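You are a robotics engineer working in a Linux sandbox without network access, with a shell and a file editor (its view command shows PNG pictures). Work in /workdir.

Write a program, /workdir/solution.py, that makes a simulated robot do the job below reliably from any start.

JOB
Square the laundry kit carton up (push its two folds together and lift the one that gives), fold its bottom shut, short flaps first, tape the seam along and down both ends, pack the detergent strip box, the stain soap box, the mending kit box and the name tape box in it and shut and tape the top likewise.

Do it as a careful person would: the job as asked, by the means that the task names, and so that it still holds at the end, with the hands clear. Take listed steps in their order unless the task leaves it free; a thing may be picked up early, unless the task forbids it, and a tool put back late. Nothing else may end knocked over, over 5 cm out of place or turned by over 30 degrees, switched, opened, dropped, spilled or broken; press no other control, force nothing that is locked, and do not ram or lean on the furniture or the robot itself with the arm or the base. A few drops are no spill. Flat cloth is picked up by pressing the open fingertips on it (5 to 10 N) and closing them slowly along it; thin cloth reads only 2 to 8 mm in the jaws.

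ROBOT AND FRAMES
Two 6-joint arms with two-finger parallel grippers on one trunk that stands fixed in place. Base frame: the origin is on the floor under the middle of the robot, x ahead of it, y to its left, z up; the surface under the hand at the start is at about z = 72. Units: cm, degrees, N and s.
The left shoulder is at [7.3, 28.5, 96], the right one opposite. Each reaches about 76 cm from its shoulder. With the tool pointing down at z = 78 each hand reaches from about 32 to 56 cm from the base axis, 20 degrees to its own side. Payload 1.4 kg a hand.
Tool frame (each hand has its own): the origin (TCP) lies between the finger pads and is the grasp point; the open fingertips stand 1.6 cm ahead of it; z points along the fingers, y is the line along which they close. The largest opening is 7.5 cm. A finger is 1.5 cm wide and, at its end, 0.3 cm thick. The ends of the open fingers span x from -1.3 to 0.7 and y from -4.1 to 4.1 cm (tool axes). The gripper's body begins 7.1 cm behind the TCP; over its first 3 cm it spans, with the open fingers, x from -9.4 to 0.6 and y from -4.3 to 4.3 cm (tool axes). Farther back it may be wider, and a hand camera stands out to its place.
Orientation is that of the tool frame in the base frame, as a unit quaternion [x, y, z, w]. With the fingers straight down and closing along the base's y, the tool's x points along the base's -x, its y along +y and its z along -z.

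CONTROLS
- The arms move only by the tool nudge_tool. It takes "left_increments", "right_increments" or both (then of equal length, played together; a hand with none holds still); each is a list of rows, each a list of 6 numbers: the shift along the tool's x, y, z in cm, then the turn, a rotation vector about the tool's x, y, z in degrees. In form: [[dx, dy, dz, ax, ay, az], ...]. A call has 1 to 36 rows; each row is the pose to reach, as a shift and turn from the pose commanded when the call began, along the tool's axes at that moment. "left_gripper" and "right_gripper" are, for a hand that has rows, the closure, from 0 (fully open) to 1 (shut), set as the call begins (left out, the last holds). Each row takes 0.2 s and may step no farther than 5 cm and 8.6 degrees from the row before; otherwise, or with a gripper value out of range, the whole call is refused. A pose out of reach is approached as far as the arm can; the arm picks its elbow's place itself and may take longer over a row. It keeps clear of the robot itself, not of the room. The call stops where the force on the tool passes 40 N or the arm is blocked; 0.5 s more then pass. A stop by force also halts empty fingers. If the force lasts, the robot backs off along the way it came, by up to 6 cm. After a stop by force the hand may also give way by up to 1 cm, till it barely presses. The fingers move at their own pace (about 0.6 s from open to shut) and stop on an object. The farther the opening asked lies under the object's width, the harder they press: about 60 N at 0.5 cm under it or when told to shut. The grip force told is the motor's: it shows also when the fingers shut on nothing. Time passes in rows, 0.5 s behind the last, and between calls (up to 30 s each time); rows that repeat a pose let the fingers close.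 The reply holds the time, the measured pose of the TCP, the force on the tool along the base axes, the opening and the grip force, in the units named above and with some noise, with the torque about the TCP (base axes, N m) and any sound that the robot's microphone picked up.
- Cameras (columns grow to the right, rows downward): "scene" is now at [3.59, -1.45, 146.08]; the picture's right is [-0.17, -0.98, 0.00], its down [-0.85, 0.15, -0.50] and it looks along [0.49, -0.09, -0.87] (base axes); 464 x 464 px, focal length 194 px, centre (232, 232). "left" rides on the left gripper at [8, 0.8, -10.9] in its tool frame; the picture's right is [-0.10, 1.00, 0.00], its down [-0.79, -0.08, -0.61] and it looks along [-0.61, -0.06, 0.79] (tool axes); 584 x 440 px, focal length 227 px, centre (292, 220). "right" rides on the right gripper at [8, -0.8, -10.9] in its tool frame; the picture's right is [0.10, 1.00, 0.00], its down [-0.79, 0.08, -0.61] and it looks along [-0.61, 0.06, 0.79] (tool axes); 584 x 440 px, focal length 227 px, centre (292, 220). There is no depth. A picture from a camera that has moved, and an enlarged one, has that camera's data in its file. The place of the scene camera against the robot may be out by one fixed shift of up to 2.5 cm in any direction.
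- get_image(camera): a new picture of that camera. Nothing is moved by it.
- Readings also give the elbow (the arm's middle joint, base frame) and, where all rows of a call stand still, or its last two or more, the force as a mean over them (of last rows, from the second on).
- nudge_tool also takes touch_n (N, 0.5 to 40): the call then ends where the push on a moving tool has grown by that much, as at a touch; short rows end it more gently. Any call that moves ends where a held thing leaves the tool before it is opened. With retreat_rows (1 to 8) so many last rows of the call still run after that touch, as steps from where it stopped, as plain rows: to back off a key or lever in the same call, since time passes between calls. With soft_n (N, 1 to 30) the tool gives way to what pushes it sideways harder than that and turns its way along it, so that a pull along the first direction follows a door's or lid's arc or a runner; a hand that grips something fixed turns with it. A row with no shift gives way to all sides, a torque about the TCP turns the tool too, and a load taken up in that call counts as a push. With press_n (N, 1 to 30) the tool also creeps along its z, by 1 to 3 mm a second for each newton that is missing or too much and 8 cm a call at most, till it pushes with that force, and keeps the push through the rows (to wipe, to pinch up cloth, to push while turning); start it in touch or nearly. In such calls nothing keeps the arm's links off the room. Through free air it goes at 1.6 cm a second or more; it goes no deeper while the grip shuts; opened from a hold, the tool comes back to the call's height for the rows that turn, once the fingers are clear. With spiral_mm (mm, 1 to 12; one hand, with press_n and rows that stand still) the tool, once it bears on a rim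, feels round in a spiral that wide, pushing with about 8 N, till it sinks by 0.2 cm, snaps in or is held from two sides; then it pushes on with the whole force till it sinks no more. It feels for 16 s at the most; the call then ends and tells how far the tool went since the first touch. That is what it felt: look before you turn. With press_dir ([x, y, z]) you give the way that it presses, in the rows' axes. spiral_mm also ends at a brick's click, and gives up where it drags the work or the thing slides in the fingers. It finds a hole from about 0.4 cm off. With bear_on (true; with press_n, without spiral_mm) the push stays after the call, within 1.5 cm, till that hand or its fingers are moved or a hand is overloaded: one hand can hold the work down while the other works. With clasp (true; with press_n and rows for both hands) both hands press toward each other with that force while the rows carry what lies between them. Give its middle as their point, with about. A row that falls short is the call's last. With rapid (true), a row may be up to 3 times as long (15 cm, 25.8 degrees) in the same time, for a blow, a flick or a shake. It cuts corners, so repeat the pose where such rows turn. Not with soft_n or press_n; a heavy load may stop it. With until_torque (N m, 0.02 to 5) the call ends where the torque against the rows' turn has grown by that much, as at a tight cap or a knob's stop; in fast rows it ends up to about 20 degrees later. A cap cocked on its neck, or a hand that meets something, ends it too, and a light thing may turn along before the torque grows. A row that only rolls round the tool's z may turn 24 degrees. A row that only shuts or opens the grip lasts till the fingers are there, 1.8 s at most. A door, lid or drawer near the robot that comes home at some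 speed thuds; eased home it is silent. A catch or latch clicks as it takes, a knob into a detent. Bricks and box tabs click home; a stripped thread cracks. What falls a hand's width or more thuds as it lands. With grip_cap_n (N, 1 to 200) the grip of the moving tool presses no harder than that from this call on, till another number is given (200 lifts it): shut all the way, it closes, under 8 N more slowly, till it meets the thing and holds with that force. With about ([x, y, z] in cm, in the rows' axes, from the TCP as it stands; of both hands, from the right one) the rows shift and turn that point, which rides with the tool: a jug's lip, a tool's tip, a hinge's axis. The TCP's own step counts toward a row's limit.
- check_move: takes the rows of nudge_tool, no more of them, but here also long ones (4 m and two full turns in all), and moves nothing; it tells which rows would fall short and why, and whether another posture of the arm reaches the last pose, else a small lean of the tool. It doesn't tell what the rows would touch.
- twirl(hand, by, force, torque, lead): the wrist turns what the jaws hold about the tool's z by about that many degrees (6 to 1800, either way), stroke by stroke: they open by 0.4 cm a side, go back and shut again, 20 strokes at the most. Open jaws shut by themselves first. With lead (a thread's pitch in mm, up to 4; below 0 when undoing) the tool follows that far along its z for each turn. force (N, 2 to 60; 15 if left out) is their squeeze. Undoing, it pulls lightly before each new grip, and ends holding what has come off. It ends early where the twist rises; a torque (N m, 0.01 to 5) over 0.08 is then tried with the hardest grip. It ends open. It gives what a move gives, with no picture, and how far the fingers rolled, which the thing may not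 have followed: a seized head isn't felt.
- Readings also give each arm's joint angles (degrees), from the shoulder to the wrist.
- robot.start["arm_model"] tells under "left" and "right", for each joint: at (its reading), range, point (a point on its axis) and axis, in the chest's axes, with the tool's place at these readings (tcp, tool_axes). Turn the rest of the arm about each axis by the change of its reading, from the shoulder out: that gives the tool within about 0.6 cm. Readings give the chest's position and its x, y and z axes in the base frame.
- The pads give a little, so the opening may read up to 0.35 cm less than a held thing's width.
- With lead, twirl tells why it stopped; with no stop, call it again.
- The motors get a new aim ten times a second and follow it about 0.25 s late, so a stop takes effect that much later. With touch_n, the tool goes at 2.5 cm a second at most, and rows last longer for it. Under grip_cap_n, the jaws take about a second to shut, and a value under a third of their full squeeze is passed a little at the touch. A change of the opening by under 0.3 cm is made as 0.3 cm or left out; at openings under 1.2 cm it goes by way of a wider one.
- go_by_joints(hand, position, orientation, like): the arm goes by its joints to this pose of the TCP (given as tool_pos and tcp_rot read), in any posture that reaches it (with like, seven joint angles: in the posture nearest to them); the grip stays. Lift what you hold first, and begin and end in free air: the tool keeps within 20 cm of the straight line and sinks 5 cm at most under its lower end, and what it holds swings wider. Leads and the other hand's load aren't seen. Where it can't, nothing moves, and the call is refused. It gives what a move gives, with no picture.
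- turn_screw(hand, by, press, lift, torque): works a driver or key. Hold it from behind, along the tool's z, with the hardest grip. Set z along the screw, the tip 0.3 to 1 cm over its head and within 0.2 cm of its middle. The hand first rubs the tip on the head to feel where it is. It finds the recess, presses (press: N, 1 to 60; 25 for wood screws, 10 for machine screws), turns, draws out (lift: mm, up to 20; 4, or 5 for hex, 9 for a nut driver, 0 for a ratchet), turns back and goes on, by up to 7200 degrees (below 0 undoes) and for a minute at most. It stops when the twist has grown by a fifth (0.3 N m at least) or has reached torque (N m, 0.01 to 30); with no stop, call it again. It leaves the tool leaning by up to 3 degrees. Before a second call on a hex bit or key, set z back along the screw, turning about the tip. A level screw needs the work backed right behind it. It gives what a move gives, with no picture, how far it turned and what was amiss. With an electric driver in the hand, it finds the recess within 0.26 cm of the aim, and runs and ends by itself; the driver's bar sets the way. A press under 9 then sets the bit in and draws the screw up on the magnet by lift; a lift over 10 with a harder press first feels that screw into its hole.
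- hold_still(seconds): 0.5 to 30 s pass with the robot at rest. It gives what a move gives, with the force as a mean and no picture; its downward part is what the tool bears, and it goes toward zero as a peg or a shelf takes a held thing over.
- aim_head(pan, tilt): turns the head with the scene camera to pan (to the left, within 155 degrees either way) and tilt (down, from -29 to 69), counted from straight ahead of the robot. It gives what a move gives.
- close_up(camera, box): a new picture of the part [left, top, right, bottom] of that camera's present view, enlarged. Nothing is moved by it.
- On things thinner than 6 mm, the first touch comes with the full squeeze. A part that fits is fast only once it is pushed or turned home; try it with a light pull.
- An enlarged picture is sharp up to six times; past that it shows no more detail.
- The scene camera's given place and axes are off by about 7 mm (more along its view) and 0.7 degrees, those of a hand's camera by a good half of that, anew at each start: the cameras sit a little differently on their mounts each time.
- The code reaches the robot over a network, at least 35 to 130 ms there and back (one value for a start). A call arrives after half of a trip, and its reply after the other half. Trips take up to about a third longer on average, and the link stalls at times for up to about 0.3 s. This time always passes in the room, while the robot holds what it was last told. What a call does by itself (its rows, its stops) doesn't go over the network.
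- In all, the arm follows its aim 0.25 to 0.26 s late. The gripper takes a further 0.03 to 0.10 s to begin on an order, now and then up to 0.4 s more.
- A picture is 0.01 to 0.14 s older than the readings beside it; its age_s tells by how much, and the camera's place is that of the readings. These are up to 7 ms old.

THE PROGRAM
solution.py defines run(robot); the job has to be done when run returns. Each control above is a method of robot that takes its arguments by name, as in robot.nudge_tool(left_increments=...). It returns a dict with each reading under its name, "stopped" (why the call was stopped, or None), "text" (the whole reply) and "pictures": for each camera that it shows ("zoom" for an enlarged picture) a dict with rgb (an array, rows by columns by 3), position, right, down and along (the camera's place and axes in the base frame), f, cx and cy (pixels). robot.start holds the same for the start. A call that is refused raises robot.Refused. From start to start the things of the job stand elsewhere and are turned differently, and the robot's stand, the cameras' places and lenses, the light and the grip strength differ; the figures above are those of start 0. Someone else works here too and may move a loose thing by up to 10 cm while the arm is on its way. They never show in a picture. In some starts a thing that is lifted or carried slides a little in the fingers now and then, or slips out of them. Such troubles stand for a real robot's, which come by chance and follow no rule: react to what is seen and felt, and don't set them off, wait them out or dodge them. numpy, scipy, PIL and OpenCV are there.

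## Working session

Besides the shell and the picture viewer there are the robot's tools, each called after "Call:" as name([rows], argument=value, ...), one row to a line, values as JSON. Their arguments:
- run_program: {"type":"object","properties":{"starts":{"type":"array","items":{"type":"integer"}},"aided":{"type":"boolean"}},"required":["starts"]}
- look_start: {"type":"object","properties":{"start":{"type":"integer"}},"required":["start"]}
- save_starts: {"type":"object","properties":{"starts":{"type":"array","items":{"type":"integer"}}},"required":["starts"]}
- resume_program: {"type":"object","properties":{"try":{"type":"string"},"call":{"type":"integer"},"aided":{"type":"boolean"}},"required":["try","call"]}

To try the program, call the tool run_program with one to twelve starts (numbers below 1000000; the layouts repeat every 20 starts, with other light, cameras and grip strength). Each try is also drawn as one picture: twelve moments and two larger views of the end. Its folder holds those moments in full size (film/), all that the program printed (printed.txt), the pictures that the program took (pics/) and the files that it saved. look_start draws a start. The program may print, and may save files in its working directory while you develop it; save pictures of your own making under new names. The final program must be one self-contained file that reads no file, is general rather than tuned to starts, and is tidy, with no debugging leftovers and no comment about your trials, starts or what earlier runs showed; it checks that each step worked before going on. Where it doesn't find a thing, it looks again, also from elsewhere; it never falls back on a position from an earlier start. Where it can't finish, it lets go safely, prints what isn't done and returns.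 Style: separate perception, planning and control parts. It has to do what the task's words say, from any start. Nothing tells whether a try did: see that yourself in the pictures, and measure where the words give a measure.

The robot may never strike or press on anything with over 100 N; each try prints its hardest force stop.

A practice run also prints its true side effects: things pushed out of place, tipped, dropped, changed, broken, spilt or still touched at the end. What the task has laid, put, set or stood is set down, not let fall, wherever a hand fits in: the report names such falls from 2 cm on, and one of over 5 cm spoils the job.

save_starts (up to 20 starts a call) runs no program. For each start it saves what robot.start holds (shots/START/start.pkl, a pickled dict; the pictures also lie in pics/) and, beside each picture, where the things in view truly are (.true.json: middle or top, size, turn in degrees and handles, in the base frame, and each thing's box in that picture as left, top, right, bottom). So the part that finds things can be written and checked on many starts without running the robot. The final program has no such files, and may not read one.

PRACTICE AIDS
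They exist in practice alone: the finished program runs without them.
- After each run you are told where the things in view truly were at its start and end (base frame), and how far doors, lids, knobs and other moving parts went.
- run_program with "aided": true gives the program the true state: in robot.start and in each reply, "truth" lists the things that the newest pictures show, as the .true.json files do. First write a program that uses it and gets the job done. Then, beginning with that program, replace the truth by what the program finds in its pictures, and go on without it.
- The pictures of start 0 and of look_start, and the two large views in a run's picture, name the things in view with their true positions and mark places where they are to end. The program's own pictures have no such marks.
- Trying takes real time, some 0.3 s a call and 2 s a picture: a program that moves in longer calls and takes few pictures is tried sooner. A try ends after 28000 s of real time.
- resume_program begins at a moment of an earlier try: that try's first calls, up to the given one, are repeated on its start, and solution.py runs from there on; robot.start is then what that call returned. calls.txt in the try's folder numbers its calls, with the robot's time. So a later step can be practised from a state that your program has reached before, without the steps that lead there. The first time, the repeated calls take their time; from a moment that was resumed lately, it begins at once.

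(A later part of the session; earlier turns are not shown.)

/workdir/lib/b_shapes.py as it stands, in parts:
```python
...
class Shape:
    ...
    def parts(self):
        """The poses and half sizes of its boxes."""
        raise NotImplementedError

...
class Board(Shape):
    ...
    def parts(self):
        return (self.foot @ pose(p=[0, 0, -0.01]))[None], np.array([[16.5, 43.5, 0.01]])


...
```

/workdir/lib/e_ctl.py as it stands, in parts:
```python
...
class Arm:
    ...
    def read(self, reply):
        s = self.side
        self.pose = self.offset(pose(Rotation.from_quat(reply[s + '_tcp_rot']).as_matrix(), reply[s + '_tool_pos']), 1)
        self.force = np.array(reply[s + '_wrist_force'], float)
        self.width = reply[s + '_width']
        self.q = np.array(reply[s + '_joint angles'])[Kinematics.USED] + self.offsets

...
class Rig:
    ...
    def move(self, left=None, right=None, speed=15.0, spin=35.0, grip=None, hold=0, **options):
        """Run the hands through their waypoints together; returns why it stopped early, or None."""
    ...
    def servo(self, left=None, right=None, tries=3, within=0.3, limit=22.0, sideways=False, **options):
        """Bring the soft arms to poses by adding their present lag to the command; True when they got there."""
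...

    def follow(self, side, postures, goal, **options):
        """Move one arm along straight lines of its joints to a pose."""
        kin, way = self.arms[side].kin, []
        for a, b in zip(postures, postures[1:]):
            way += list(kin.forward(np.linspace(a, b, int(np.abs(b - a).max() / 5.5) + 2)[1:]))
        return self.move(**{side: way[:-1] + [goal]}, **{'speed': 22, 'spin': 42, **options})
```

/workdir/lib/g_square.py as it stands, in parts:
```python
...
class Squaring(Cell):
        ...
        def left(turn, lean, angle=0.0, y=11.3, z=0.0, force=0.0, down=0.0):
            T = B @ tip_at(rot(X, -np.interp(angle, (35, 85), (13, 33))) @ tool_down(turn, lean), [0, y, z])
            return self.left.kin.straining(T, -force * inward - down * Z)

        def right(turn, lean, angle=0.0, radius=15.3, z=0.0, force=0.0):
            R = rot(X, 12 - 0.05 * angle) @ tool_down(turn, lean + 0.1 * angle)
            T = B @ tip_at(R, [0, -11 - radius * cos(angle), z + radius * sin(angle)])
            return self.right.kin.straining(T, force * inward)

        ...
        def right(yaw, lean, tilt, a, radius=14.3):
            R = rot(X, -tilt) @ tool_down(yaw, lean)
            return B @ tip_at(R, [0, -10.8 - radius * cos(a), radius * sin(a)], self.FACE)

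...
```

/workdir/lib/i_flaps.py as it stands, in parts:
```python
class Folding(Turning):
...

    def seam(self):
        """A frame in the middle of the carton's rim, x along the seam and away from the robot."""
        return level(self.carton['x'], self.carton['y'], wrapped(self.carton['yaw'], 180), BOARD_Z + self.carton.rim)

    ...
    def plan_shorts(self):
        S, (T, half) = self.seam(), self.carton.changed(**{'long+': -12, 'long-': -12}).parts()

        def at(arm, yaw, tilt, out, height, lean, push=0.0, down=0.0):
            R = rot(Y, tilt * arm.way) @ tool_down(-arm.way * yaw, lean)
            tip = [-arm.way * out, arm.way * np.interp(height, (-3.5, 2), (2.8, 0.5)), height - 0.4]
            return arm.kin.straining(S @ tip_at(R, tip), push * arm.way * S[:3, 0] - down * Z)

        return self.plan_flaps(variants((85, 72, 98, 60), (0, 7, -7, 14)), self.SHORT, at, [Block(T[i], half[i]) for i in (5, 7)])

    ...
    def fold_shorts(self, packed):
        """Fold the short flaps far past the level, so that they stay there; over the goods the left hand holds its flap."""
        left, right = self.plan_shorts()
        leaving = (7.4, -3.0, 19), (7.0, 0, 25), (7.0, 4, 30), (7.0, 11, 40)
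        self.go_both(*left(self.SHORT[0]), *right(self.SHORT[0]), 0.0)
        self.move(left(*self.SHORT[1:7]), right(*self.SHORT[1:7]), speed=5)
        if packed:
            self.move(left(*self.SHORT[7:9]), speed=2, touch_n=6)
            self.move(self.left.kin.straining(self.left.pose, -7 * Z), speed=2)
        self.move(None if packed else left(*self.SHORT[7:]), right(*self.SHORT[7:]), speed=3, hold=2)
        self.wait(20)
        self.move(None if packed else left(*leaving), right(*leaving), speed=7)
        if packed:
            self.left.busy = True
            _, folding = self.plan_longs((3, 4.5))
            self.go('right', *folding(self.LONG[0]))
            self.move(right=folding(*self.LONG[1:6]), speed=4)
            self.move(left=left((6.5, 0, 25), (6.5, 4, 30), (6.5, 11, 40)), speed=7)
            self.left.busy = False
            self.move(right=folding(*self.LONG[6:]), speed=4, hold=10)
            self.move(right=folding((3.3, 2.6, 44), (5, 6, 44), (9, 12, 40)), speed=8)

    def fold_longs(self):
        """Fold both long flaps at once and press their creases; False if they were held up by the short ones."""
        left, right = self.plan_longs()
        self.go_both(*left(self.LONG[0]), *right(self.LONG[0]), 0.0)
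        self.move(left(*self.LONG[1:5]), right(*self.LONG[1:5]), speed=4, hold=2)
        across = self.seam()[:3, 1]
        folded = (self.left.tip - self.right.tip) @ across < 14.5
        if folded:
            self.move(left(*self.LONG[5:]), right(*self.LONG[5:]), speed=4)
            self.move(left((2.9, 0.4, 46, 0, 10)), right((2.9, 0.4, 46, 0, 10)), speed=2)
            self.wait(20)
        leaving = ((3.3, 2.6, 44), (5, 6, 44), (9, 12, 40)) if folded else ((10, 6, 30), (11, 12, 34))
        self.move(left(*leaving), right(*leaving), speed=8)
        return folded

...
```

```bash
cd /workdir; cat dev/fl.py; echo -----; cat dev/x.py; echo -----; cat dev/y.py; echo ------; cat dev/tp.py; echo -----; cat dev/e25.py
```

```text
def spin_tube(g, goal):
    """Yaw the lying tube by pushing on two corners of its roof."""
    R=g.right; L=g.left
    C=true_carton(g); c=C[:2,3]; y0=yaw_of(C)
    at=lambda a: pose(rot(Z,a),[*c,72.9])
    def lp(a,out=0,z=13.2): return tip_at(tool_down(-30+(a-y0)*.45,25),apply(at(a),[12.75+1.6+out,7,z]))
    def rp(a,out=0,z=13.2): return tip_at(tool_down(20+(a-y0)*.45,22),apply(at(a),[-12.75-1.4-out,-7,z]))
    g.travel(left=lp(y0,2,20),right=rp(y0,2,20),grip={'left':1,'right':1})
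    g.move(left=[lp(y0,2),lp(y0)],right=[rp(y0,2),rp(y0)],speed=8); show(g,'touch')
    A=np.linspace(y0,goal,8)[1:]
    g.move(left=[lp(a) for a in A],right=[rp(a) for a in A],speed=8); show(g,'spun')
    g.move(left=[lp(goal,3),lp(goal,3,21)],right=[rp(goal,3),rp(goal,3,21)],speed=12)
    g.mark('spun')

def stand_up(g, W):
    R=g.right; L=g.left
    C=true_carton(g); y0=yaw_of(C); C=pose(rot(Z,y0),[*C[:2,3],72.9+7.85])
    G=roof_pinch(3,-35,1,0,2.5); G0=roof_pinch(3,-35,1,20,2.5)
    g.travel(left=pose(tool_down(-10,20),[30,35,100]),right=shifted(C@G0,-5*C[:3,0]+3*Z),grip={'right':0})
    g.move(right=shifted(C@G0,1.8*Z),speed=8)
    g.move(right=R.aim,grip={'right':1},hold=3); show(g,f'pinched {R.width}')
    y1=yaw_of(W)
    way=[]
    for a in (20,35,50,65,78,90):
        s=(a-20)/70; h=12.75*math.sin(math.radians(a))+7.85*math.cos(math.radians(a))+(1.0 if a<90 else 1.5)
        way.append(pose(rot(Z,y0+(y1-y0)*s)@rot(Y,a),[*(C[:2,3]*(1-s)+W[:2,3]*s),72.9+h])@G)
    g.move(right=way[:3],speed=8,spin=25); show(g,'50')
    g.move(right=way[3:],speed=8,spin=25); show(g,'90')
    g.move(right=shifted(R.aim,-3*Z),speed=2,touch_n=4); show(g,'down')
    g.move(right=R.aim,grip={'right':0.3},hold=2)
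    g.move(right=shifted(R.aim,6*Z)@pose(rot(Y,0))); show(g,'stood')
    g.mark('stood')

def standing(g):
    C=true_carton(g); a=C[:3,1]*np.sign(C[0,1])
    return pose(rot(Z,math.degrees(math.atan2(a[1],a[0]))),[*C[:2,3],72.9]), C[2,3]+5.05-72.9

def fold_short(g,S,H,hold=8):
    R=g.right; L=g.left
    def tip(k,phi,r,up=0):
        lean=np.interp(phi,[0,90,140],[42,27,24]); s,c=math.sin(math.radians(phi)),math.cos(math.radians(phi))
        Rm=tool_down(-72 if k>0 else 72,lean)
        return S@tip_at(Rm,[k*(11.15-r*s+.7*c),0,H-.4+r*c+.5*s+up])
    g.travel(left=tip(1,-22,6,5),right=tip(-1,-22,6,5),grip={'left':1,'right':1})
    P=[(-22,6),(0,5.5),(20,5.5),(45,5.5),(70,5.5),(90,5.5)]
    g.move(left=[tip(1,*p) for p in P[:4]],right=[tip(-1,*p) for p in P[:4]],speed=5); show(g,'45')
    g.move(left=[tip(1,*p) for p in P[4:]],right=[tip(-1,*p) for p in P[4:]],speed=5); show(g,'90')
    P=[(110,5.5),(125,5.8),(140,6)]
    g.move(left=[tip(1,*p) for p in P],right=[tip(-1,*p) for p in P],speed=4); show(g,'140')
    g.take(g.call('hold_still',seconds=hold))
    P=[(115,5.8),(90,5.5),(80,5.5,5),(80,5.5,10)]
    g.move(left=[tip(1,*p) for p in P],right=[tip(-1,*p) for p in P],speed=8); show(g,'off')
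    g.mark('short')

def fold_long(g,S,H,hold=8):
    R=g.right; L=g.left
    def tip(k,phi,r,up=0):
        s,c=math.sin(math.radians(phi)),math.cos(math.radians(phi))
        return S@tip_at(tool_down(-k*65,45),[0,k*(7.67-r*s+.8*c),H+r*c+.7*s+up])
    g.move(left=[tip(1,-25,6,7),tip(1,-25,6)],right=[tip(-1,-25,6,7),tip(-1,-25,6)])
    for P in ([(0,5.5),(20,5.5),(45,5.3)],[(70,5),(88,5)],[(100,5)],[(112,5)]):
        g.move(left=[tip(1,*p) for p in P],right=[tip(-1,*p) for p in P],speed=4,touch_n=25); show(g,str(P[-1]))
        if R.force[2]>15: break
    g.take(g.call('hold_still',seconds=hold)); show(g,'held')
    P=[(80,5),(50,5.5),(30,6,3)]
    g.move(left=[tip(1,*p) for p in P],right=[tip(-1,*p) for p in P],speed=6); show(g,'off')
    g.mark('long')

def crease_short(g,S,H,hold=20):
    park={1:S@pose(tool_down(-50,35),[0,20,30]),-1:S@pose(tool_down(40,35),[-3,-20,30])}
    for k,side in ((-1,'right'),(1,'left')):
        def tip(phi,r,up=0):
            s,c=math.sin(math.radians(phi)),math.cos(math.radians(phi))
            return S@tip_at(tool_down(-12*k,24 if k>0 else 16),[k*(11.15-r*s+.7*c),0,H-.4+r*c+.5*s+up])
        if k<0: g.move(left=park[1],right=tip(70,5.5,5))
        else: g.move(left=tip(70,5.5,5))
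        for P in ([(70,5.5),(90,5.5),(110,5.5)],[(125,5.8)],[(138,6)],[(150,6)]):
            stop=g.move(**{side:[tip(*p) for p in P]},speed=4,touch_n=12); show(g,str(P[-1]))
            if stop: break
        g.take(g.call('hold_still',seconds=hold))
        g.move(**{side:[tip(115,5.8),tip(90,5.5),tip(80,5.5,5),tip(80,5.5,9),park[k]]},speed=10); show(g,'off')
    g.mark('creased')

def push_short(g,S,H,first=0):
    h0=H-.4
    def tip(k,A,h,t,lean,f):
        arm=g.left if k>0 else g.right
        return arm.kin.straining(S@tip_at(tool_down(-80*k if k>0 else 80,lean),[k*A,k*t,h0+h]),S[:3,:3]@[k*f,0,0],TIP)
    def go(P,**k): return g.move(left=[tip(1,*p) for p in P],right=[tip(-1,*p) for p in P],**k)
    go([(6.4,7,1,30,0),(6.4,2.5,1,28,0),(6.4,0,2,25,0),(6.7,-2,3,22,1),(7.2,-3.6,3,19,2)],speed=5); show(g,'in')
    for p in ((8.2,-4.2,3.3,16,3),(8.9,-4.8,3.5,13,4),(9.3,-5.0,3.5,12,5)):
        go([p],speed=4,hold=1); show(g,str(p)); print([apply(inv(S)@a.pose,TIP)-[0,0,h0] for a in (g.left,g.right)])
    g.take(g.call('hold_still',seconds=20)); show(g,'held')
    go([(7.4,-3.3,3,19,1),(7,0,2,25,0),(7,4,1,30,0),(7,11,3,40,0)],speed=8); show(g,'off')
    g.mark('short')
    return min(t['now'] for n,t in things(g).items() if n in ('c left bottom flap','c right bottom flap'))

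def shut_long(g,S,H):
    def tip(k,t,h,lean,fd=0):
        arm=g.left if k>0 else g.right
        return arm.kin.straining(S@tip_at(tool_down(-k*80,lean),[0,k*t,H+h]),[0,0,-fd],TIP)
    def go(P,**k): return g.move(left=[tip(1,*p) for p in P],right=[tip(-1,*p) for p in P],**k)
    go([(12,11,36),(11.5,6.3,28)])
    for p in ((9.3,6.1,26),(8.3,5.7,26),(7.3,5.3,28),(6.0,4.9,32),(4.6,4.2,38),(3.4,2.8,44)):
        ok=g.servo(tip(1,*p),tip(-1,*p),tries=2,within=.6,level=True,speed=4); show(g,f'{p} {ok} {g.n}')
    if min(things(g)[f'c {n} bottom flap']['now'] for n in ('front','back'))<40: return False
    go([(2.9,.6,46,5)],speed=4); show(g,'90')
    go([(2.9,.3,46,12)],speed=4); show(g,'90')
    g.take(g.call('hold_still',seconds=20))
    go([(3.3,2.6,44),(5,6,44),(9,12,44)],speed=8); show(g,'off')
    g.mark('long'); return True

def fetch_gun(g,B):
    T=B@pose(None,[3.55,-32.25,0])@HOLD
    g.travel(right=shifted(T,[0,0,12]),grip={'right':0.3})
    g.move(right=T,speed=6,hold=3)
    g.move(right=T,grip={'right':1},hold=4)
    g.move(right=shifted(T,[0,0,20]),speed=8,hold=1); print('gun',g.right.width)
    g.mark('gun')
-----

HOLD = pose(tool_down(0, 25), [-9, -2.45, 2.3])
ROLLER = np.array([11, -6.0, 2.9])


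def gun_at(p, d, theta, hold=HOLD):
    """Tool pose with the roller's middle at p, pulled along d, tilted by theta."""
    d = unit(d)
    c, s = math.cos(math.radians(theta)), math.sin(math.radians(theta))
    u, v = -d * c - Z * s, -d * s + Z * c
    R = np.column_stack([u, v, np.cross(u, v)])
    return pose(R, np.asarray(p, float) - R @ ROLLER) @ hold


CAM = {s: pose(np.column_stack([unit([-0.1 * k, 1, 0]), np.cross(unit([-.61, -.06 * k, .79]), unit([-0.1 * k, 1, 0])), unit([-.61, -.06 * k, .79])]), [8, .8 * k, -10.9]) for s, k in (('left', 1), ('right', -1))}


def look_pose(arm, eye, target, off=20):
    """Tool pose that puts the camera at eye with target `off` degrees above the picture's middle."""
    best = None
    a = unit(np.array(target, float) - eye)
    for r in range(0, 360, 10):
        x = rot(a, r) @ unit(np.cross(a, Z))
        C = np.column_stack([x, np.cross(a, x), a]) @ rot(X, -off)
        T = pose(C, eye) @ inv(CAM[arm.side])
        u, _, vt = np.linalg.svd(T[:3, :3]); T[:3, :3] = u @ vt
        m = min(arm.kin.margin(T), 30) + 0.5 * min(T[2, 3] - 80, 10)
        if best is None or m > best[0]:
            best = m, T
    return best[1]


def true_carton(g):
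    T = things(g)
    loc = {'front': [0, 0, -7.67], 'back': [0, 0, 7.67], 'left': [0, 11.15, 0], 'right': [0, -11.15, 0]}
    a, b = [], []
    for n, t in T.items():
        w = n.split()
        if n == 'c':
            a.append(loc['front']); b.append(t['centre'])
        elif w[0] == 'c' and w[-1] == 'wall':
            a.append(loc[w[1]]); b.append(t['centre'])
        elif w[0] == 'c' and w[-1] == 'flap':
            h = (5.05 if w[1] in ('front', 'back') else 4.65) * (1 if w[2] == 'top' else -1)
            a.append(np.add(loc[w[1]], [h, 0, 0])); b.append(t['pivot'])
    a, b = np.array(a, float), np.array(b, float)
    R = Rotation.align_vectors(b - b.mean(0), a - a.mean(0))[0].as_matrix()
    return pose(R, b.mean(0) - R @ a.mean(0))


def show(g, tag=''):
    C = true_carton(g)
    s = f'>> {tag} C{C[:3, 3].round(1)} ex{C[:3, 0].round(2)} ey{C[:3, 1].round(2)}'
    for n, t in sorted(things(g).items()):
        w = n.split()
        if 'now' in t and (n in ('c left wall', 'c right wall') or (w[-1] == 'flap' and abs(t['now']) > 1.5)):
            s += f" {w[1][0].upper()}{w[2][0]}={t['now']:.0f}"
    print(s, 'FL', g.left.force, 'FR', g.right.force)


def clasp(side, s, pitch, squeeze=0.0):
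    inward = Y * (-1 if side == 'left' else 1)
    z = inward * np.sin(np.radians(s)) + rot(Y, pitch) @ X * np.cos(np.radians(s))
    R = axes_zx(z, inward)
    return pose(R, -inward * (11.3 - squeeze) + 1.8 * Z - R @ [0.7, 0, 1.6])


np.set_printoptions(precision=2, suppress=True)


def roof_pinch(t, al, roll, bend=0, depth=2.0):
    p = np.array([-12.75 + depth, -t, 7.67]); n = Z
    z = rot(n, al) @ X; y = n * roll
    return turned(pose(np.column_stack([np.cross(y, z), y, z]), p), Y, bend, p)


def yaw_of(C):
    return math.degrees(math.atan2(-C[0, 1], C[1, 1]))
-----

SHUT = np.vstack([np.linspace([xa, ya * s, 1.6], [xb, yb * s, -7.1], 18) for s in (1, -1)
                  for xa, xb, ya, yb in ((0.7, 0.6, 0.3, 2.0), (-1.0, -9.4, 0.3, 2.8))])


def bulge(R, toward, height):
    """How far the shut fingers stand out beyond their tip, toward a wall that rises `height` above the tip."""
    p = (SHUT - TIP) @ R.T
    return float((p[p[:, 2] <= height] @ toward).max())


def poke(R, p, toward, height=2.5, gap_=0.0):
    return tip_at(R, np.asarray(p) - Z * height - toward * (bulge(R, toward, height) + gap_))


def spin_standing(g, c1, az1):
    S, H = standing(g); az0 = math.degrees(math.atan2(S[1, 0], S[0, 0])); c0 = S[:2, 3]
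    az0 += 180 * round((az1 - az0) / 180); sense = np.sign(az1 - az0)
    n = max((X, -X, Y, -Y), key=lambda v: (rot(Z, (az0 + az1) / 2) @ v)[1])
    half = np.array([11.33, 7.85, 0]); w = np.cross(Z, n) * sense
    def at(k, o, s, out=0, up=0):
        A = pose(rot(Z, az0 + (az1 - az0) * s), [*(c0 * (1 - s) + np.array(c1) * s), 72.9])
        R = tool_down(o[0] + o[1] * s, o[2])
        return shifted(poke(R, apply(A, k * (n * half + w * (half - 2.5)) + H * Z), -k * A[:3, :3] @ n, 3, out), up * Z)
    opts = lambda k: [(0.05 * abs(l - 40) + .02 * abs(y - 75), [at(k, (-k * y, dy, l), 0, 2, 9)] + [at(k, (-k * y, dy, l), s) for s in (0, .5, 1)] + [at(k, (-k * y, dy, l), 1, 3, 10)], (-k * y, dy, l)) for y in range(30, 101, 15) for dy in (-20, 0, 20) for l in (25, 40, 50)]
    sc, ol, orr = best_pair(g, opts(1), opts(-1)); print('plan', sc, ol, orr)
    hand = lambda k, *a: at(k, ol if k > 0 else orr, *a)
    g.move(left=hand(1, 0, 2, 9), right=hand(-1, 0, 2, 9), grip={'left': 1, 'right': 1})
    g.move(left=[hand(1, 0, 2), hand(1, 0)], right=[hand(-1, 0, 2), hand(-1, 0)], speed=8); show(g, 'touch')
    A = np.linspace(0, 1, 7)[1:]
    g.move(left=[hand(1, s) for s in A], right=[hand(-1, s) for s in A], speed=7, hold=1); show(g, 'spin')
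    g.move(left=[hand(1, 1, 3), hand(1, 1, 3, 10)], right=[hand(-1, 1, 3), hand(-1, 1, 3, 10)], speed=12); show(g, 'spun')
    g.mark('spun')


REV = pose(tool_down(180, -10), [-9, -2.45, 2.3])


def stage_gun(g, G, G1):
    N = pose(tool_down(0, 10), [-9, -2.45, 2.3])
    T = G @ N
    g.travel(right=shifted(T, [0, 0, 12]), grip={'right': 0.3})
    g.move(right=T, speed=6, hold=3)
    g.move(right=T, grip={'right': 1}, hold=4)
    way = [shifted(between(G, G1, s) @ N, 3.5 * Z) for s in np.linspace(0, 1, 8)]
    g.move(right=way + [shifted(G1 @ N, 1.5 * Z)], speed=10)
    g.move(right=shifted(G1 @ N, -1 * Z), speed=2, touch_n=4)
    g.move(right=g.right.aim, grip={'right': 0.3}, hold=3)
    g.move(right=shifted(g.right.aim, 14 * Z))
    print([t for t in g.reply['truth'] if 'gun' in t['name']])
    g.mark('staged')


def take_gun(g, G1):
    T = G1 @ REV
    g.travel(right=shifted(T, [0, 0, 12]), grip={'right': 0.3})
    g.move(right=T, speed=6, hold=3)
    g.move(right=T, grip={'right': 1}, hold=4)
    g.move(right=shifted(T, [0, 0, 20]), speed=8, hold=1); print('gun', g.right.width, g.right.q)
    g.mark('gun')
------

def taper(g, hold=REV):
    R=g.right
    S,H=standing(g); S=S if S[1,0]<0 else S@pose(rot(Z,180))
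    top=H+.18; d=-S[:3,0]
    RT=apply(inv(hold),ROLLER); GT=apply(inv(hold),[-1,-1,2.9])
    def P(a,z,th,fa=0,fz=0,t=0):
        T=gun_at(apply(S,[a,t,top+z]),d,th,hold)
        T=R.kin.straining(T,4.7*Z,GT)
        return R.kin.straining(T,S[:3,:3]@[fa,0,fz],RT)
    def st(tag):
        p=apply(inv(S)@R.pose,RT)-[0,0,top]; u=(inv(S)@R.pose@inv(hold))[:3,0]; C=true_carton(g)
        f,tq=wrist_push(R,RT,[(4.7*Z,GT)])
        T=things(g); fl=[round(T[n]['now']) for n in ('c front bottom flap','c back bottom flap') if n in T]
        print(f"{tag} n={g.n} roller {p} th={math.degrees(math.atan2(-u[2],u[0])):.0f} C{apply(inv(S),C[:3,3])[:2].round(1)} tip{math.degrees((S[:3,:3].T@C[:3,0])[0]):.0f} {fl if min(fl+[90])<88 else ''} f{(S[:3,:3].T@f).round(1)} {g.reply.get('heard','')}")
    return S,H,top,P,st


def wrist_push(arm, point, loads=()):
    """The force that the tool exerts at a point, from how far the three soft wrist joints trail their command."""
    q, aim = arm.kin.solve(arm.pose), arm.kin.solve(arm.aim)
    _, points, axes = arm.kin.chain(q)
    lever = lambda p: np.cross(axes[3:], apply(arm.pose, p) - points[3:]) / 100
    torques = (aim - q)[3:] * arm.kin.STIFFNESS[3:] - sum(lever(p) @ f for f, p in loads)
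    J = lever(point)
    return np.linalg.solve(J.T @ J + 0.03 ** 2 * np.eye(3), J.T @ torques), torques

GUN = np.array([[-17.5,-2.45,2.9,1.9],[-14,-2.45,2.9,1.9],[-10.5,-2.45,2.9,1.9],[-6,-3.5,1,2.2],[11,-6,1.5,1.6],[11,-6,4.3,1.6],[5,-4,1.2,2.5],[5,-4,4.3,2.0],[9.5,-3,2.9,2]]+
               [[3*math.cos(a),3*math.sin(a),2.9,3.4] for a in np.radians(range(0,360,60))])
-----
def run(robot):
    g=Rig(robot); R=g.right; L=g.left; g.VERBOSE=False
    g.resume('059_start18',113)
    S,H,top,P,st=taper(g)
    sh=lambda n,a: g.shot(n,at=apply(S,[a,0,top-2]),size=34)
    g.travel(left=pose(tool_down(-30,35),[42,32,100]))
    mv=lambda *p,**k: g.move(right=P(*p,**k),speed=4,hold=1)
    print('ramp of force')
    g.move(right=P(8,4,60),hold=1)
    for i,a in enumerate(range(8,1,-1)):
        mv(a,.3,60,0,-1.5-i); st(f'{a} {1.5+i}')
    mv(2,13,60); st('up')
    print('wall')
    g.move(right=[P(-16,8,45),P(-16,-.5,43)],hold=1)
    for p in ((-14,-.5,43),(-13,-.5,43),(-12,-.5,43),(-11,-.5,43),(-11,-2,43),(-11,-4,43),(-11,-6,43),(-16,-6,43)):
        mv(*p); st(str(p))
    g.move(right=[P(-19,8,60),P(24,10,80)]); st('away'); sh('a0',0)
    g.mark('done')
```

```bash
cd /workdir; cat runs/084_start37/printed.txt | cut -c1-190 | head -50; echo; cat runs/085_start21/printed.txt | cut -c1-190 | head -50
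```

```text
resumed 079_start37 60 0.0
  pair 0.9 ((85, 0), (72, 7))
#61 t=154.7 L p=-14.1,0.6,8.8 c=-14.0,0.5,9.1 F=-0,1,-1 R p=14.2,0.2,9.5 c=14.0,-0.5,9.1 F=-2,-0,-1 Bb=-12 Lw=85 C=38.0,-7.0,85.5 top=-0.0,0.0,-1.0 tilt=-90 seam=8/-0  
#62 t=156.3 L p=-13.8,0.5,4.5 c=-13.8,0.5,4.6 F=0,0,1 R p=13.7,-0.2,4.7 c=13.8,-0.5,4.6 F=3,1,-1 Bb=-12 Lw=85 C=38.0,-7.0,85.5 top=0.0,0.0,-1.0 tilt=-90 seam=8/0  
#63 t=157.4 L p=-12.0,0.3,4.4 c=-11.8,0.5,4.6 F=-1,1,-1 R p=12.1,-0.1,4.9 c=11.8,-0.5,4.6 F=3,1,1 Bb=-12 Lb=4 Lw=84 C=37.9,-7.1,85.5 top=0.0,0.0,-1.0 tilt=-90 seam=7/0  
#64 t=158.6 L p=-10.6,0.3,4.3 c=-9.5,0.5,4.6 F=-4,2,-0 R p=10.6,-0.1,5.0 c=9.5,-0.5,4.4 F=4,0,2 Bb=-12 Lb=13 Lw=82 Rb=10 C=37.8,-7.1,85.5 top=-0.0,-0.0,-1.0 tilt=-90 seam=7/-0  
#65 t=159.7 L p=-9.2,0.1,3.5 c=-7.5,0.5,3.5 F=-7,1,5 R p=9.0,0.0,4.3 c=7.5,-0.5,3.3 F=3,1,6 Bb=-12 Lb=25 Lw=82 Rb=27 C=37.8,-7.1,85.5 top=-0.0,-0.0,-1.0 tilt=-90 seam=6/-0  
#66 t=160.9 L p=-9.1,-0.1,2.8 c=-9.1,-0.1,2.8 F=-2,-1,3 R p=9.9,0.0,4.1 c=9.9,0.0,4.1 F=1,0,1 Bb=-12 Lb=23 Lw=81 Rb=37 C=37.8,-7.1,85.5 top=-0.0,0.0,-1.0 tilt=-90 seam=7/-0  STOP stopped in 
#67 t=163.9 L p=-8.3,-0.1,-0.3 c=-7.0,2.2,-2.4 F=-8,2,26 R p=10.3,-1.3,-0.2 c=7.0,-2.2,-2.3 F=5,-1,9 Bb=-24 Bt=3 Fb=-4 Lb=40 Lw=82 Rb=73 C=37.9,-7.5,85.5 top=-0.0,0.0,-1.0 tilt=-90 seam=7/-0
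#68 t=165.1 L p=-8.4,-1.0,-0.8 c=-8.0,2.9,-3.9 F=-7,4,36 R p=10.4,-2.7,-1.4 c=8.2,-2.7,-3.5 F=-0,-6,23 Bb=-27 Bt=12 Fb=-4 Lb=40 Lw=82 Rb=75 C=38.1,-8.7,85.4 top=-0.0,0.0,-1.0 tilt=-90 seam=7
#69 t=166.3 L p=-8.4,-1.9,-1.1 c=-9.4,3.0,-4.6 F=-5,4,37 R p=10.7,-3.7,-2.2 c=9.7,-2.7,-4.1 F=-3,-6,27 Bb=-27 Bt=20 Fb=-4 Lb=39 Lw=82 Rb=75 C=38.3,-9.6,85.2 top=-0.0,0.0,-1.0 tilt=-90 seam=7
#70 t=167.1 L p=-8.5,-3.0,0.2 c=-8.5,-3.0,0.2 F=-2,5,17 R p=11.1,-4.1,-1.3 c=11.1,-4.1,-1.3 F=-2,-1,15 Bb=-26 Bt=19 Fb=-4 Lb=40 Lw=82 Rb=75 C=38.3,-9.8,85.3 top=-0.0,0.0,-1.0 tilt=-89 seam=7
#72 t=189.2 L p=-8.2,-2.2,-0.9 c=-7.4,2.6,-3.4 F=-8,-3,31 R p=10.8,-4.0,-1.8 c=7.4,-2.6,-3.4 F=-1,-4,23 Bb=-25 Bt=19 Fb=-4 Lb=43 Lw=82 Rb=76 C=38.4,-9.8,85.3 top=-0.0,0.0,-1.0 tilt=-89 seam=
#73 t=190.4 L p=-8.3,-0.7,0.4 c=-7.0,1.3,-0.4 F=-5,-1,16 R p=10.6,-1.7,-0.1 c=7.0,-1.3,-0.4 F=10,-1,0 Bb=-24 Bt=6 Lb=40 Lw=83 Rb=76 C=38.0,-8.0,85.6 top=-0.0,0.0,-1.0 tilt=-90 seam=8/-0  
#74 t=191.7 L p=-7.7,1.1,2.4 c=-7.0,0.5,3.6 F=-1,-0,2 R p=8.1,-0.2,3.2 c=7.0,-0.5,3.6 F=3,-0,1 Bb=-17 Lb=30 Lw=81 Rb=61 C=36.9,-7.1,85.5 top=0.0,0.0,-1.0 tilt=-90 seam=4/0  
#75 t=193.4 L p=-7.0,0.9,9.4 c=-7.0,0.5,10.6 F=1,-2,-0 R p=6.9,-0.4,9.8 c=7.0,-0.5,10.6 F=1,1,0 Bb=-17 Lb=22 Lw=81 Rb=44 C=36.8,-7.2,85.5 top=0.0,0.0,-1.0 tilt=-90 seam=4/0  
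#75 t=193  true[36.8 -7.2 85.5] seam4 top[ 0.  0. -1.] Bb=-17 Ft=2 Lb=22 Lw=81 Rb=44 Rw=81 | [37.6 -7.4 85.6] 8 spread=94
  pair 2.9 ((80, 2), (65, -2))
#78 t=197.7 L p=2.0,12.0,11.1 c=2.0,12.0,11.0 F=-1,1,0 Bb=-17 Bt=6 Lb=22 Lw=81 Rb=44 C=36.8,-7.1,85.5 top=-0.0,0.0,-1.0 tilt=-90 seam=3/0  
#79 t=199.9 R p=-1.8,-12.0,10.9 c=-2.0,-12.0,11.0 F=-0,0,-1 Bb=-17 Bt=6 Lb=22 Lw=81 Rb=44 C=36.8,-7.1,85.5 top=-0.0,0.0,-1.0 tilt=-90 seam=3/0  
#80 t=201.7 L p=1.9,11.6,6.2 c=2.0,11.5,6.3 F=-2,1,-0 R p=-2.1,-11.5,6.4 c=-2.0,-11.5,6.3 F=-1,0,1 Bb=-17 Bt=6 Lb=22 Lw=81 Rb=44 C=36.8,-7.1,85.5 top=-0.0,0.0,-1.0 tilt=-90 seam=3/0  
#81 t=203.1 L p=2.1,8.5,6.1 c=2.0,8.5,6.0 F=-1,2,0 R p=-2.0,-8.9,6.1 c=-2.0,-8.5,6.0 F=-3,-3,4 Bb=-7 Bt=5 Ft=4 Lb=22 Lw=81 Rb=44 C=36.7,-6.7,85.5 top=-0.0,0.0,-1.0 tilt=-90 seam=3/-0  
#82 t=204.2 L p=2.0,8.3,5.9 c=2.1,6.3,5.7 F=0,9,16 R p=-2.0,-8.3,5.9 c=-2.0,-6.5,5.5 F=-4,-12,20 Bb=-5 Bt=5 Ft=4 Lb=22 Lw=82 Rb=44 C=36.8,-6.7,85.5 top=-0.0,0.0,-1.0 tilt=-90 seam=2/-0  
#83 t=205.6 L p=2.3,7.4,5.6 c=2.1,5.0,5.3 F=-1,12,17 R p=-2.0,-7.5,5.4 c=-2.0,-5.2,5.1 F=-5,-14,21 Bt=16 Lb=22 Rb=44 C=36.8,-6.5,85.4 top=0.0,0.0,-1.0 tilt=-89 seam=-4/-0  
#84 t=207.3 L p=2.1,10.0,6.1 c=2.0,10.0,6.0 F=-0,-0,-0 R p=-2.1,-10.1,5.9 c=-2.0,-10.0,6.0 F=-0,0,0 Bb=-5 Bt=9 Lb=22 Rb=44 C=36.8,-5.5,85.5 top=-0.0,0.0,-1.0 tilt=-90 seam=-4/-0  
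#85 t=208.6 L p=2.2,11.0,11.8 c=2.0,11.0,12.0 F=-0,-1,-0 R p=-2.0,-11.0,11.9 c=-2.0,-11.0,12.0 F=0,0,0 Bb=-5 Bt=9 Lb=22 Rb=44 C=36.8,-5.5,85.5 top=-0.0,0.0,-1.0 tilt=-90 seam=-4/-0  
#85 t=209  true[36.8 -5.5 85.5] seam-4 top[-0.  0. -1.] Bb=-5 Bt=9 Lb=22 Lw=90 Rb=44 Rw=90 | [37.6 -7.4 85.6] 8 spread=94
#86 t=212.3 L p=-10.3,18.9,15.2 c=-10.4,18.9,15.3 F=0,-1,1 w=7.51 R p=-17.6,-14.4,14.7 c=-17.5,-14.5,14.7 F=-0,0,1 w=7.51 Bb=-5 Bt=9 Lb=22 Rb=44 C=36.7,-5.5,85.5 top=0.0,0.0,-1.0 tilt=-90 se
  fit Carton 0.76 3
  fit Carton 0.76 3
#89 t=212  true[36.7 -5.5 85.5] seam-4 top[ 0.    0.01 -1.  ] Bb=-5 Bt=9 Lb=22 Rb=44 Rw=90 | [36.4 -6.  85.6] -4 short+=88 short-=88 long-=-6

resumed 080_start21 62 0.0
  pair 1.1 ((85, 0), (85, 7))
#63 R p=14.8,-0.9,10.5 c=14.0,-0.5,9.1 F=2,0,1 Bb=-9 Lw=92 C=-0.5,-0.0/-0  
#64 L p=-13.9,0.4,9.5 c=-14.0,0.5,9.1 F=0,-2,1 Bb=-9 Lw=92 C=-0.5,-0.0/-0  
#65 L p=-13.8,0.7,4.8 c=-13.8,0.5,4.6 F=0,-1,-0 R p=14.6,-1.4,5.9 c=13.8,-0.5,4.6 F=2,0,0 Bb=-9 Lw=92 C=-0.5,-0.0/-0  
#66 L p=-12.0,0.6,4.7 c=-11.8,0.5,4.6 F=-1,2,-1 R p=12.6,-1.3,5.8 c=11.8,-0.5,4.6 F=3,-0,0 Bb=-9 C=-0.3,-0.1/-1  
#67 L p=-10.2,0.6,4.6 c=-9.5,0.5,4.5 F=-3,3,-0 R p=11.2,-1.3,5.7 c=9.5,-0.5,4.4 F=4,-1,2 Bb=-9 Lb=8 Lw=82 Rb=9 C=0.1,-0.1/-4  
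#68 L p=-9.2,0.5,3.7 c=-7.5,0.5,3.4 F=-5,2,2 R p=10.1,-1.3,5.3 c=7.5,-0.5,3.3 F=3,-0,6 Bb=-9 Lb=17 Lw=81 Rb=21 C=-0.1,-0.1/-4  
#69 L p=-7.9,0.2,2.1 c=-6.2,0.5,1.5 F=-5,2,6 R p=9.6,-1.5,3.5 c=6.2,-0.6,1.4 F=6,-1,5 Bb=-9 Lb=25 Lw=80 Rb=52 C=0.0,-0.2/-4  
#70 L p=-7.5,-0.1,1.2 c=-6.3,1.3,-0.4 F=-5,3,18 R p=9.8,-2.3,2.1 c=6.3,-1.3,-0.4 F=4,-1,7 Bb=-19 Bt=3 Lb=30 Lw=80 Rb=67 C=-0.0,-0.5/-4  
#71 L p=-7.7,-0.6,0.2 c=-7.0,2.2,-2.4 F=-3,2,26 R p=10.6,-3.6,0.4 c=7.1,-2.2,-2.3 F=3,-2,6 Bb=-22 Bt=9 Fb=-3 Lb=33 Lw=81 Rb=70 C=-0.1,-1.3/-4  
#72 L p=-7.9,-1.6,-0.3 c=-8.0,2.8,-3.9 F=-2,3,30 R p=11.3,-4.6,-0.9 c=8.2,-2.7,-3.5 F=2,-3,5 Bb=-24 Bt=18 Fb=-3 Lb=34 Lw=81 Rb=71 C=-0.1,-2.5/-4  
#73 L p=-8.1,-3.0,0.8 c=-8.1,-3.0,0.8 F=-3,4,15 R p=12.1,-4.8,-1.4 c=12.1,-4.8,-1.4 F=1,-1,4 Bb=-22 Bt=19 Lb=33 Lw=82 Rb=72 C=-0.3,-3.0/-3  STOP in row 3 (left hand): the force on the tool p
#75 L p=-7.8,-2.3,-0.5 c=-7.4,2.6,-3.4 F=-6,0,37 R p=11.5,-4.2,-1.7 c=7.4,-2.6,-3.4 F=5,-4,17 Bb=-24 Bt=19 Lb=38 Lw=82 Rb=75 C=-0.3,-3.1/-2  
#76 L p=-7.8,-1.1,0.7 c=-7.0,1.3,-0.4 F=-4,-1,20 R p=10.7,-1.5,0.5 c=7.0,-1.3,-0.4 F=7,-1,2 Bb=-20 Bt=10 Lb=35 Lw=83 Rb=75 C=-0.3,-1.8/-3  
#77 L p=-8.0,1.0,2.3 c=-7.0,0.5,3.6 F=-2,0,1 R p=8.7,-0.4,3.8 c=7.0,-0.5,3.6 F=3,-1,-1 Bb=-15 Ft=5 Lb=28 Lw=83 Rb=69 C=-1.3,-1.0/-8 tilt=5  
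#78 L p=-7.1,1.2,9.1 c=-7.0,0.5,10.6 F=-0,0,-0 R p=7.0,-0.3,10.3 c=7.0,-0.5,10.6 F=-0,1,-0 Bb=-13 Lb=18 Lw=79 Rb=43 C=-1.2,-1.7/-5  
#78 t=212  true[ 34.2 -12.9  85.5] seam4 top[ 0.01  0.   -1.  ] Bb=-13 Lb=18 Lw=79 Rb=43 Rw=79 | [ 35.1 -11.   85.6] 9 spread=89
  pair 2.7 ((80, 2), (50, -2))
#81 L p=2.2,11.8,11.2 c=2.0,12.0,11.0 F=0,1,-0 Bb=-13 Bt=6 Lb=18 Lw=79 Rb=43 C=-1.3,-1.6/-6  
#82 R p=-1.8,-11.9,11.0 c=-2.0,-12.0,11.0 F=-0,-0,0 Bb=-13 Bt=6 Lb=18 Lw=79 Rb=43 C=-1.3,-1.7/-6  
#83 L p=1.9,11.6,6.3 c=2.0,11.5,6.3 F=1,-1,-1 R p=-2.0,-11.5,6.3 c=-2.0,-11.5,6.3 F=-1,0,-0 Bb=-13 Bt=6 Lb=18 Lw=79 Rb=43 C=-1.3,-1.7/-6  
#84 L p=2.0,8.4,6.1 c=2.0,8.4,6.0 F=-2,2,-1 R p=-2.0,-8.6,6.1 c=-2.0,-8.5,5.9 F=-0,-2,2 Bb=-7 Bt=6 Ft=3 Lb=18 Lw=79 Rb=43 C=-1.2,-0.1/-6  
#85 L p=1.9,8.1,5.9 c=2.1,6.2,5.7 F=-1,9,15 R p=-1.9,-8.5,5.8 c=-2.0,-6.5,5.5 F=-4,-11,17 Bb=-6 Bt=6 Lb=18 Lw=80 Rb=43 C=-1.2,-0.1/-6  
#86 L p=2.1,7.0,5.5 c=2.1,5.0,5.4 F=-1,11,15 R p=-1.9,-7.7,5.2 c=-2.1,-5.2,5.1 F=-5,-12,16 Bt=19 Lb=18 Rb=42 C=-1.2,-0.3/-13  
#87 L p=2.1,9.8,5.9 c=2.0,10.0,6.0 F=0,-2,-0 R p=-2.1,-10.1,6.0 c=-2.0,-10.0,6.0 F=1,1,-1 Bb=-5 Bt=9 Lb=18 Rb=42 C=-0.9,1.2/-13  
#88 L p=2.1,10.8,11.9 c=2.0,11.0,12.0 F=1,-0,0 R p=-2.1,-11.1,11.9 c=-2.0,-11.0,12.0 F=-1,0,-2 Bb=-5 Bt=9 Lb=18 Rb=42 C=-0.9,1.2/-13  
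#88 t=227  true[34.  -9.9 85.5] seam-4 top[-0.  0. -1.] Bb=-5 Bt=9 Lb=18 Lw=90 Rb=42 Rw=90 | [ 35.1 -11.   85.6] 9 spread=89
```

```bash
cd /workdir; python3 - <<'E'
import re
s=open('lib/e_ctl.py').read()
s=s.replace('''    def follow(self, side''','''    def march(self, left=None, right=None, limit=16.0):
        """Push through waypoints one by one, making up for the arms' lag; False if that took too much force."""
        ways = {side: way for side, way in (('left', left), ('right', right)) if way is not None}
        for goals in zip(*ways.values()):
            self.servo(**dict(zip(ways, goals)), tries=2, within=0.6, limit=limit, sideways=True, speed=4)
            if self.reply['stopped'] or max(np.linalg.norm(self.arms[side].force) for side in ways) > limit:
                return False
        return True

    def follow(self, side''')
open('lib/e_ctl.py','w').write(s)
s=open('lib/i_flaps.py').read()
a=s.index("    SHORT = "); b=s.index("    def seam")
s=s[:a]+'''    SHORT = ((13.8, 10.0, 36, 0), (13.4, 5.8, 36, 0), (11.2, 5.7, 35, 0), (9.7, 5.2, 33, 0), (8.2, 4.3, 31, 0), (7.0, 2.9, 28, 0),
             (6.3, 1.2, 26, 0), (6.6, -2.0, 22, -1), (7.3, -3.4, 18, -2), (8.3, -4.1, 15, -3), (9.0, -4.5, 13, -4), (9.5, -4.7, 12, -5))
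    LONG = ((12.0, 11.0, 34, 0), (11.3, 6.3, 28, 0), (8.8, 6.0, 26, 0), (7.4, 5.5, 28, 0), (6.0, 4.9, 32, 0), (4.6, 4.2, 38, 0),
            (3.4, 2.8, 44, 0), (2.9, 0.6, 46, 0))

'''+s[b:]
s=s.replace('''            tip = [-arm.way * out, arm.way * np.interp(height, (-3.5, 2), (2.8, 0.5)), height - 0.4]''',
'''            tip = [-arm.way * out, arm.way * np.interp(height, (-3.5, 1, 4.5, 5.7), (2.8, 0, squaring, squaring - 0.8)), height - 0.4]''')
s=s.replace('''.parts()

        def at(arm, yaw, tilt''','''.parts()
        squaring = np.clip(0.25 * (90 - self.carton['spread']), -2.5, 2.5)

        def at(arm, yaw, tilt''')
s=s.replace('''        self.move(left(*self.SHORT[1:7]), right(*self.SHORT[1:7]), speed=5)
''','''        self.move(*left(self.SHORT[1]), *right(self.SHORT[1]), speed=8)
        self.servo(*left(self.SHORT[1]), *right(self.SHORT[1]), tries=1)
        self.march(left(*self.SHORT[2:7]), right(*self.SHORT[2:7]))
''')
s=s.replace('''        self.move(left(*self.LONG[1:5]), right(*self.LONG[1:5]), speed=4, hold=2)
        across = self.seam()[:3, 1]
        folded = (self.left.tip - self.right.tip) @ across < 14.5
''','''        self.move(*left(self.LONG[1]), *right(self.LONG[1]), speed=8)
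        folded = self.march(left(*self.LONG[2:7]), right(*self.LONG[2:7]))
''').replace('''            self.move(left(*self.LONG[5:]), right(*self.LONG[5:]), speed=4)
''','''            self.move(left(*self.LONG[7:]), right(*self.LONG[7:]), speed=4)
''')
open('lib/i_flaps.py','w').write(s)
E
./mk a_ b_ c_ d_ e_ f_ g_ h_ i_ dbg x3
```

```text
(no output)
```

Call:
resume_program(try="079_start37", call=60, aided=true)

```text
start 37: the program ran to its end; ended at 245 s after 41 calls; force stops 0; side effects: none; picture: runs/086_start37/film.png
truly, at the start (base frame, cm): laundry kit carton middle [33.6, 5.5, 73.1], turned -89.0 degrees; detergent strip box middle [47.8, 25.0, 74.3], turned 145.0 degrees; laundry kit carton inside top [29.1, 5.4, 80.7], turned -89.0 degrees; stain soap box middle [36.9, 30.1, 74.4], turned -92.0 degrees; mending kit box middle [29.0, 27.9, 74.0], turned -86.0 degrees; name tape box middle [23.6, 39.0, 74.1], turned 78.0 degrees; laundry kit carton back bottom flap middle [25.0, -9.7, 74.0], turned to 0.0 degrees (shut 90.0, open 0.0); laundry kit carton front bottom flap middle [24.7, 5.3, 73.1], turned to 0.0 degrees (shut 90.0, open 0.0); laundry kit carton back wall middle [33.9, -9.5, 74.0], turned to 178.0 degrees (shut 90.0, open 0.0); black work board middle [34.8, -3.0, 72.4], turned -89.0 degrees; laundry kit carton left bottom flap middle [25.0, 8.8, 73.7], turned to 0.0 degrees (shut 90.0, open 0.0); laundry kit carton left wall middle [33.5, 9.0, 73.7], turned to 2.0 degrees (shut 90.0, open 0.0); laundry kit carton back top flap middle [42.8, -9.3, 74.0], turned to 0.0 degrees (shut 90.0, open 0.0); laundry kit carton front top flap middle [42.4, 5.7, 73.1], turned to 0.0 degrees (shut 90.0, open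 0.0); laundry kit carton left top flap middle [42.0, 9.2, 73.7], turned to 0.0 degrees (shut 90.0, open 0.0); red tape gun middle [35.9, -35.9, 75.8], turned 1.0 degrees
truly, at the end (base frame, cm): laundry kit carton middle [37.4, 0.8, 85.5], turned -176.0 degrees; detergent strip box middle [47.8, 25.0, 74.3], turned 145.0 degrees; stain soap box middle [36.9, 30.1, 74.4], turned -92.0 degrees; mending kit box middle [29.0, 27.9, 74.0], turned -86.0 degrees; name tape box middle [23.6, 39.0, 74.1], turned 78.0 degrees; laundry kit carton back bottom flap middle [38.9, -11.5, 92.9], turned to 53.5 degrees (shut 90.0, open 0.0); laundry kit carton front bottom flap middle [37.6, -2.3, 92.9], turned to 53.3 degrees (shut 90.0, open 0.0); laundry kit carton right bottom flap middle [30.9, -7.2, 90.1], turned to 91.9 degrees (shut 90.0, open 0.0); laundry kit carton back wall middle [39.2, -14.5, 85.5], turned to 87.6 degrees (shut 90.0, open 0.0); laundry kit carton left bottom flap middle [45.7, -6.5, 89.4], turned to 101.8 degrees (shut 90.0, open 0.0); laundry kit carton right wall middle [27.1, -7.7, 85.5], turned to 92.4 degrees (shut 90.0, open 0.0); laundry kit carton back top flap middle [39.2, -14.5, 76.7], turned to 0.3 degrees (shut 90.0, open 0.0); laundry kit carton front top flap middle [37.4, 0.6, 76.7], turned to 1.9 degrees (shut 90.0, open 0.0); laundry kit carton right top flap middle [27.1, -7.7, 77.1], turned to 0.0 degrees (shut 90.0, open 0.0); laundry kit carton left top flap middle [49.4, -6.1, 77.1], turned to 0.0 degrees (shut 90.0, open 0.0); black work board middle [34.8, -3.0, 72.4], turned -89.0 degrees
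truly, parts that move: laundry kit carton back bottom flap turns from 90 (shut) to 0 (open) degrees: 0 at the start, -13.4 to 90.6 on the way, 53.5 at the end; laundry kit carton front bottom flap turns from 90 (shut) to 0 (open) degrees: 0 at the start, 0 to 90.4 on the way, 53.3 at the end; laundry kit carton back wall turns from 90 (shut) to 0 (open) degrees: 178 at the start, 87.5 to 178 on the way, 87.6 at the end; laundry kit carton left bottom flap turns from 90 (shut) to 0 (open) degrees: 0 at the start, 0 to 167.5 on the way, 101.8 at the end; laundry kit carton left wall turns from 90 (shut) to 0 (open) degrees: 2 at the start, 2 to 92.5 on the way, 92.4 at the end; laundry kit carton back top flap turns from 90 (shut) to 0 (open) degrees: 0 at the start, -0.8 to 2.2 on the way, 0.3 at the end; laundry kit carton front top flap turns from 90 (shut) to 0 (open) degrees: 0 at the start, 0 to 3.4 on the way, 1.9 at the end; laundry kit carton left top flap turns from 90 (shut) to 0 (open) degrees: 0 at the start, 0 to 0 on the way, 0 at the end
 Lb=136 Lw=92 Rb=130 C=0.4,0.5/-1  
#83 L p=-6.9,1.0,-0.6 c=-7.0,0.6,-0.4 F=1,-1,-1 R p=6.9,-0.9,-0.6 c=7.0,-0.6,-0.4 F=2,1,-0 Bb=-13 Lb=104 Lw=92 Rb=99 C=0.4,0.6/-0  
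#84 L p=-6.9,-0.8,3.5 c=-7.0,-0.9,3.6 F=1,-1,0 R p=7.0,0.7,3.4 c=7.0,0.9,3.6 F=2,-0,-0 Bb=-13 Lb=102 Lw=92 C=0.4,0.6/-0  
#85 L p=-7.0,-1.6,10.3 c=-7.0,-1.8,10.6 F=0,-0,-1 R p=7.1,1.7,10.3 c=7.0,1.8,10.6 F=-0,1,-1 Bb=-13 Lb=102 Lw=92 C=0.4,0.6/-0  
#85 t=202  true[38.  -6.8 85.5] seam8 top[-0. -0. -1.] Bb=-13 Lb=102 Lw=92 Rb=92 Rw=92 | [37.6 -7.4 85.6] 8 spread=94
  pair 2.9 ((80, 2), (65, -2))
#86 L p=2.0,12.1,11.1 c=2.0,12.0,11.0 F=0,-1,0 Bb=-13 Lb=102 Lw=92 C=0.4,0.5/-0  
#87 R p=-1.9,-12.1,10.8 c=-2.0,-12.0,11.0 F=0,-1,0 Bb=-13 Lb=102 Lw=92 C=0.4,0.6/-0  
#88 L p=2.0,11.3,6.5 c=2.0,11.3,6.3 F=-1,1,1 R p=-2.1,-11.3,6.3 c=-2.0,-11.3,6.3 F=-1,1,-1 Bb=-13 Lb=102 Lw=92 C=0.4,0.6/-0  
#89 L p=2.1,8.8,6.0 c=2.0,8.8,5.8 F=-2,1,0 R p=-1.9,-9.1,6.1 c=-1.9,-8.8,6.0 F=-2,-1,3 Bb=-11 Ft=3 Lb=102 Lw=92 C=0.4,1.0/-0  
#90 L p=2.0,7.9,5.7 c=1.9,7.4,5.4 F=0,4,2 R p=-1.6,-7.6,5.5 c=-2.0,-7.1,5.4 F=0,-2,4 Fb=7 Lb=102 Lw=92 C=0.4,1.0/-0  
#91 L p=1.7,7.1,4.1 c=1.9,5.5,4.6 F=1,4,2 R p=-2.4,-6.7,4.4 c=-2.4,-5.5,4.8 F=1,-4,1 Bb=14 Fb=12 Lb=102 Lw=92 C=0.5,0.5/-1  
#92 L p=2.0,6.6,4.5 c=2.1,4.4,5.4 F=2,5,2 R p=-2.1,-6.4,4.7 c=-2.0,-4.8,5.2 F=-0,-5,2 Bb=18 Fb=12 Lb=102 Lw=92 C=0.7,0.2/-3  
#93 L p=2.3,4.7,3.9 c=2.2,2.4,5.1 F=1,6,3 R p=-1.9,-4.8,4.0 c=-1.9,-3.0,4.7 F=1,-7,4 Bb=38 Fb=32 Lb=102 Lw=92 C=0.7,0.2/-3  
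#94 L p=2.2,2.7,3.0 c=1.9,1.1,4.0 F=1,6,4 R p=-1.7,-3.1,2.9 c=-2.0,-1.6,3.5 F=-0,-6,5 Bb=63 Fb=57 Lb=102 Lw=92 C=0.7,0.2/-3  
#95 L p=2.1,2.6,3.3 c=1.7,1.8,3.8 F=2,5,3 R p=-1.7,-2.9,3.1 c=-2.3,-1.9,3.4 F=1,-5,4 Bb=63 Fb=55 Lb=102 Lw=92 C=0.7,0.3/-3  
#96 L p=2.3,2.1,1.8 c=2.0,2.9,0.6 F=-1,1,6 R p=-1.7,-2.5,1.3 c=-2.0,-2.9,0.6 F=-2,-1,7 Bb=85 Fb=72 Lb=102 Lw=92 C=0.7,0.3/-3  
#97 L p=2.2,2.8,0.1 c=0.8,4.9,-2.0 F=-0,-0,10 R p=-1.6,-2.6,0.7 c=-3.5,-4.0,-1.3 F=-0,-0,12 Lb=102 Lw=92 Rb=93 C=0.7,0.4/-3  
#99 L p=2.0,3.4,2.6 c=2.0,3.3,2.6 F=0,0,-1 R p=-2.0,-3.2,2.7 c=-2.0,-3.3,2.6 F=1,-1,1 Bb=66 Fb=60 Lb=102 Lw=92 C=0.7,0.4/-3  
#100 L p=2.1,5.0,5.9 c=2.0,5.0,6.0 F=0,0,-1 R p=-2.1,-5.1,5.8 c=-2.0,-5.0,6.0 F=0,1,-1 Bb=54 Fb=53 Lb=102 Lw=92 C=0.7,0.4/-3  
#101 L p=2.2,9.0,11.9 c=2.0,9.0,12.0 F=-0,-0,-1 R p=-2.1,-8.9,12.0 c=-2.0,-9.0,12.0 F=-0,0,1 Bb=54 Fb=53 Lb=102 Lw=92 C=0.7,0.4/-3  
#101 t=245  true[38.3 -6.9 85.5] seam5 top[-0.  0. -1.] Bb=54 Fb=53 Ft=2 Lb=102 Lw=92 Rb=92 Rw=92 | [37.6 -7.4 85.6] 8 spread=94
```

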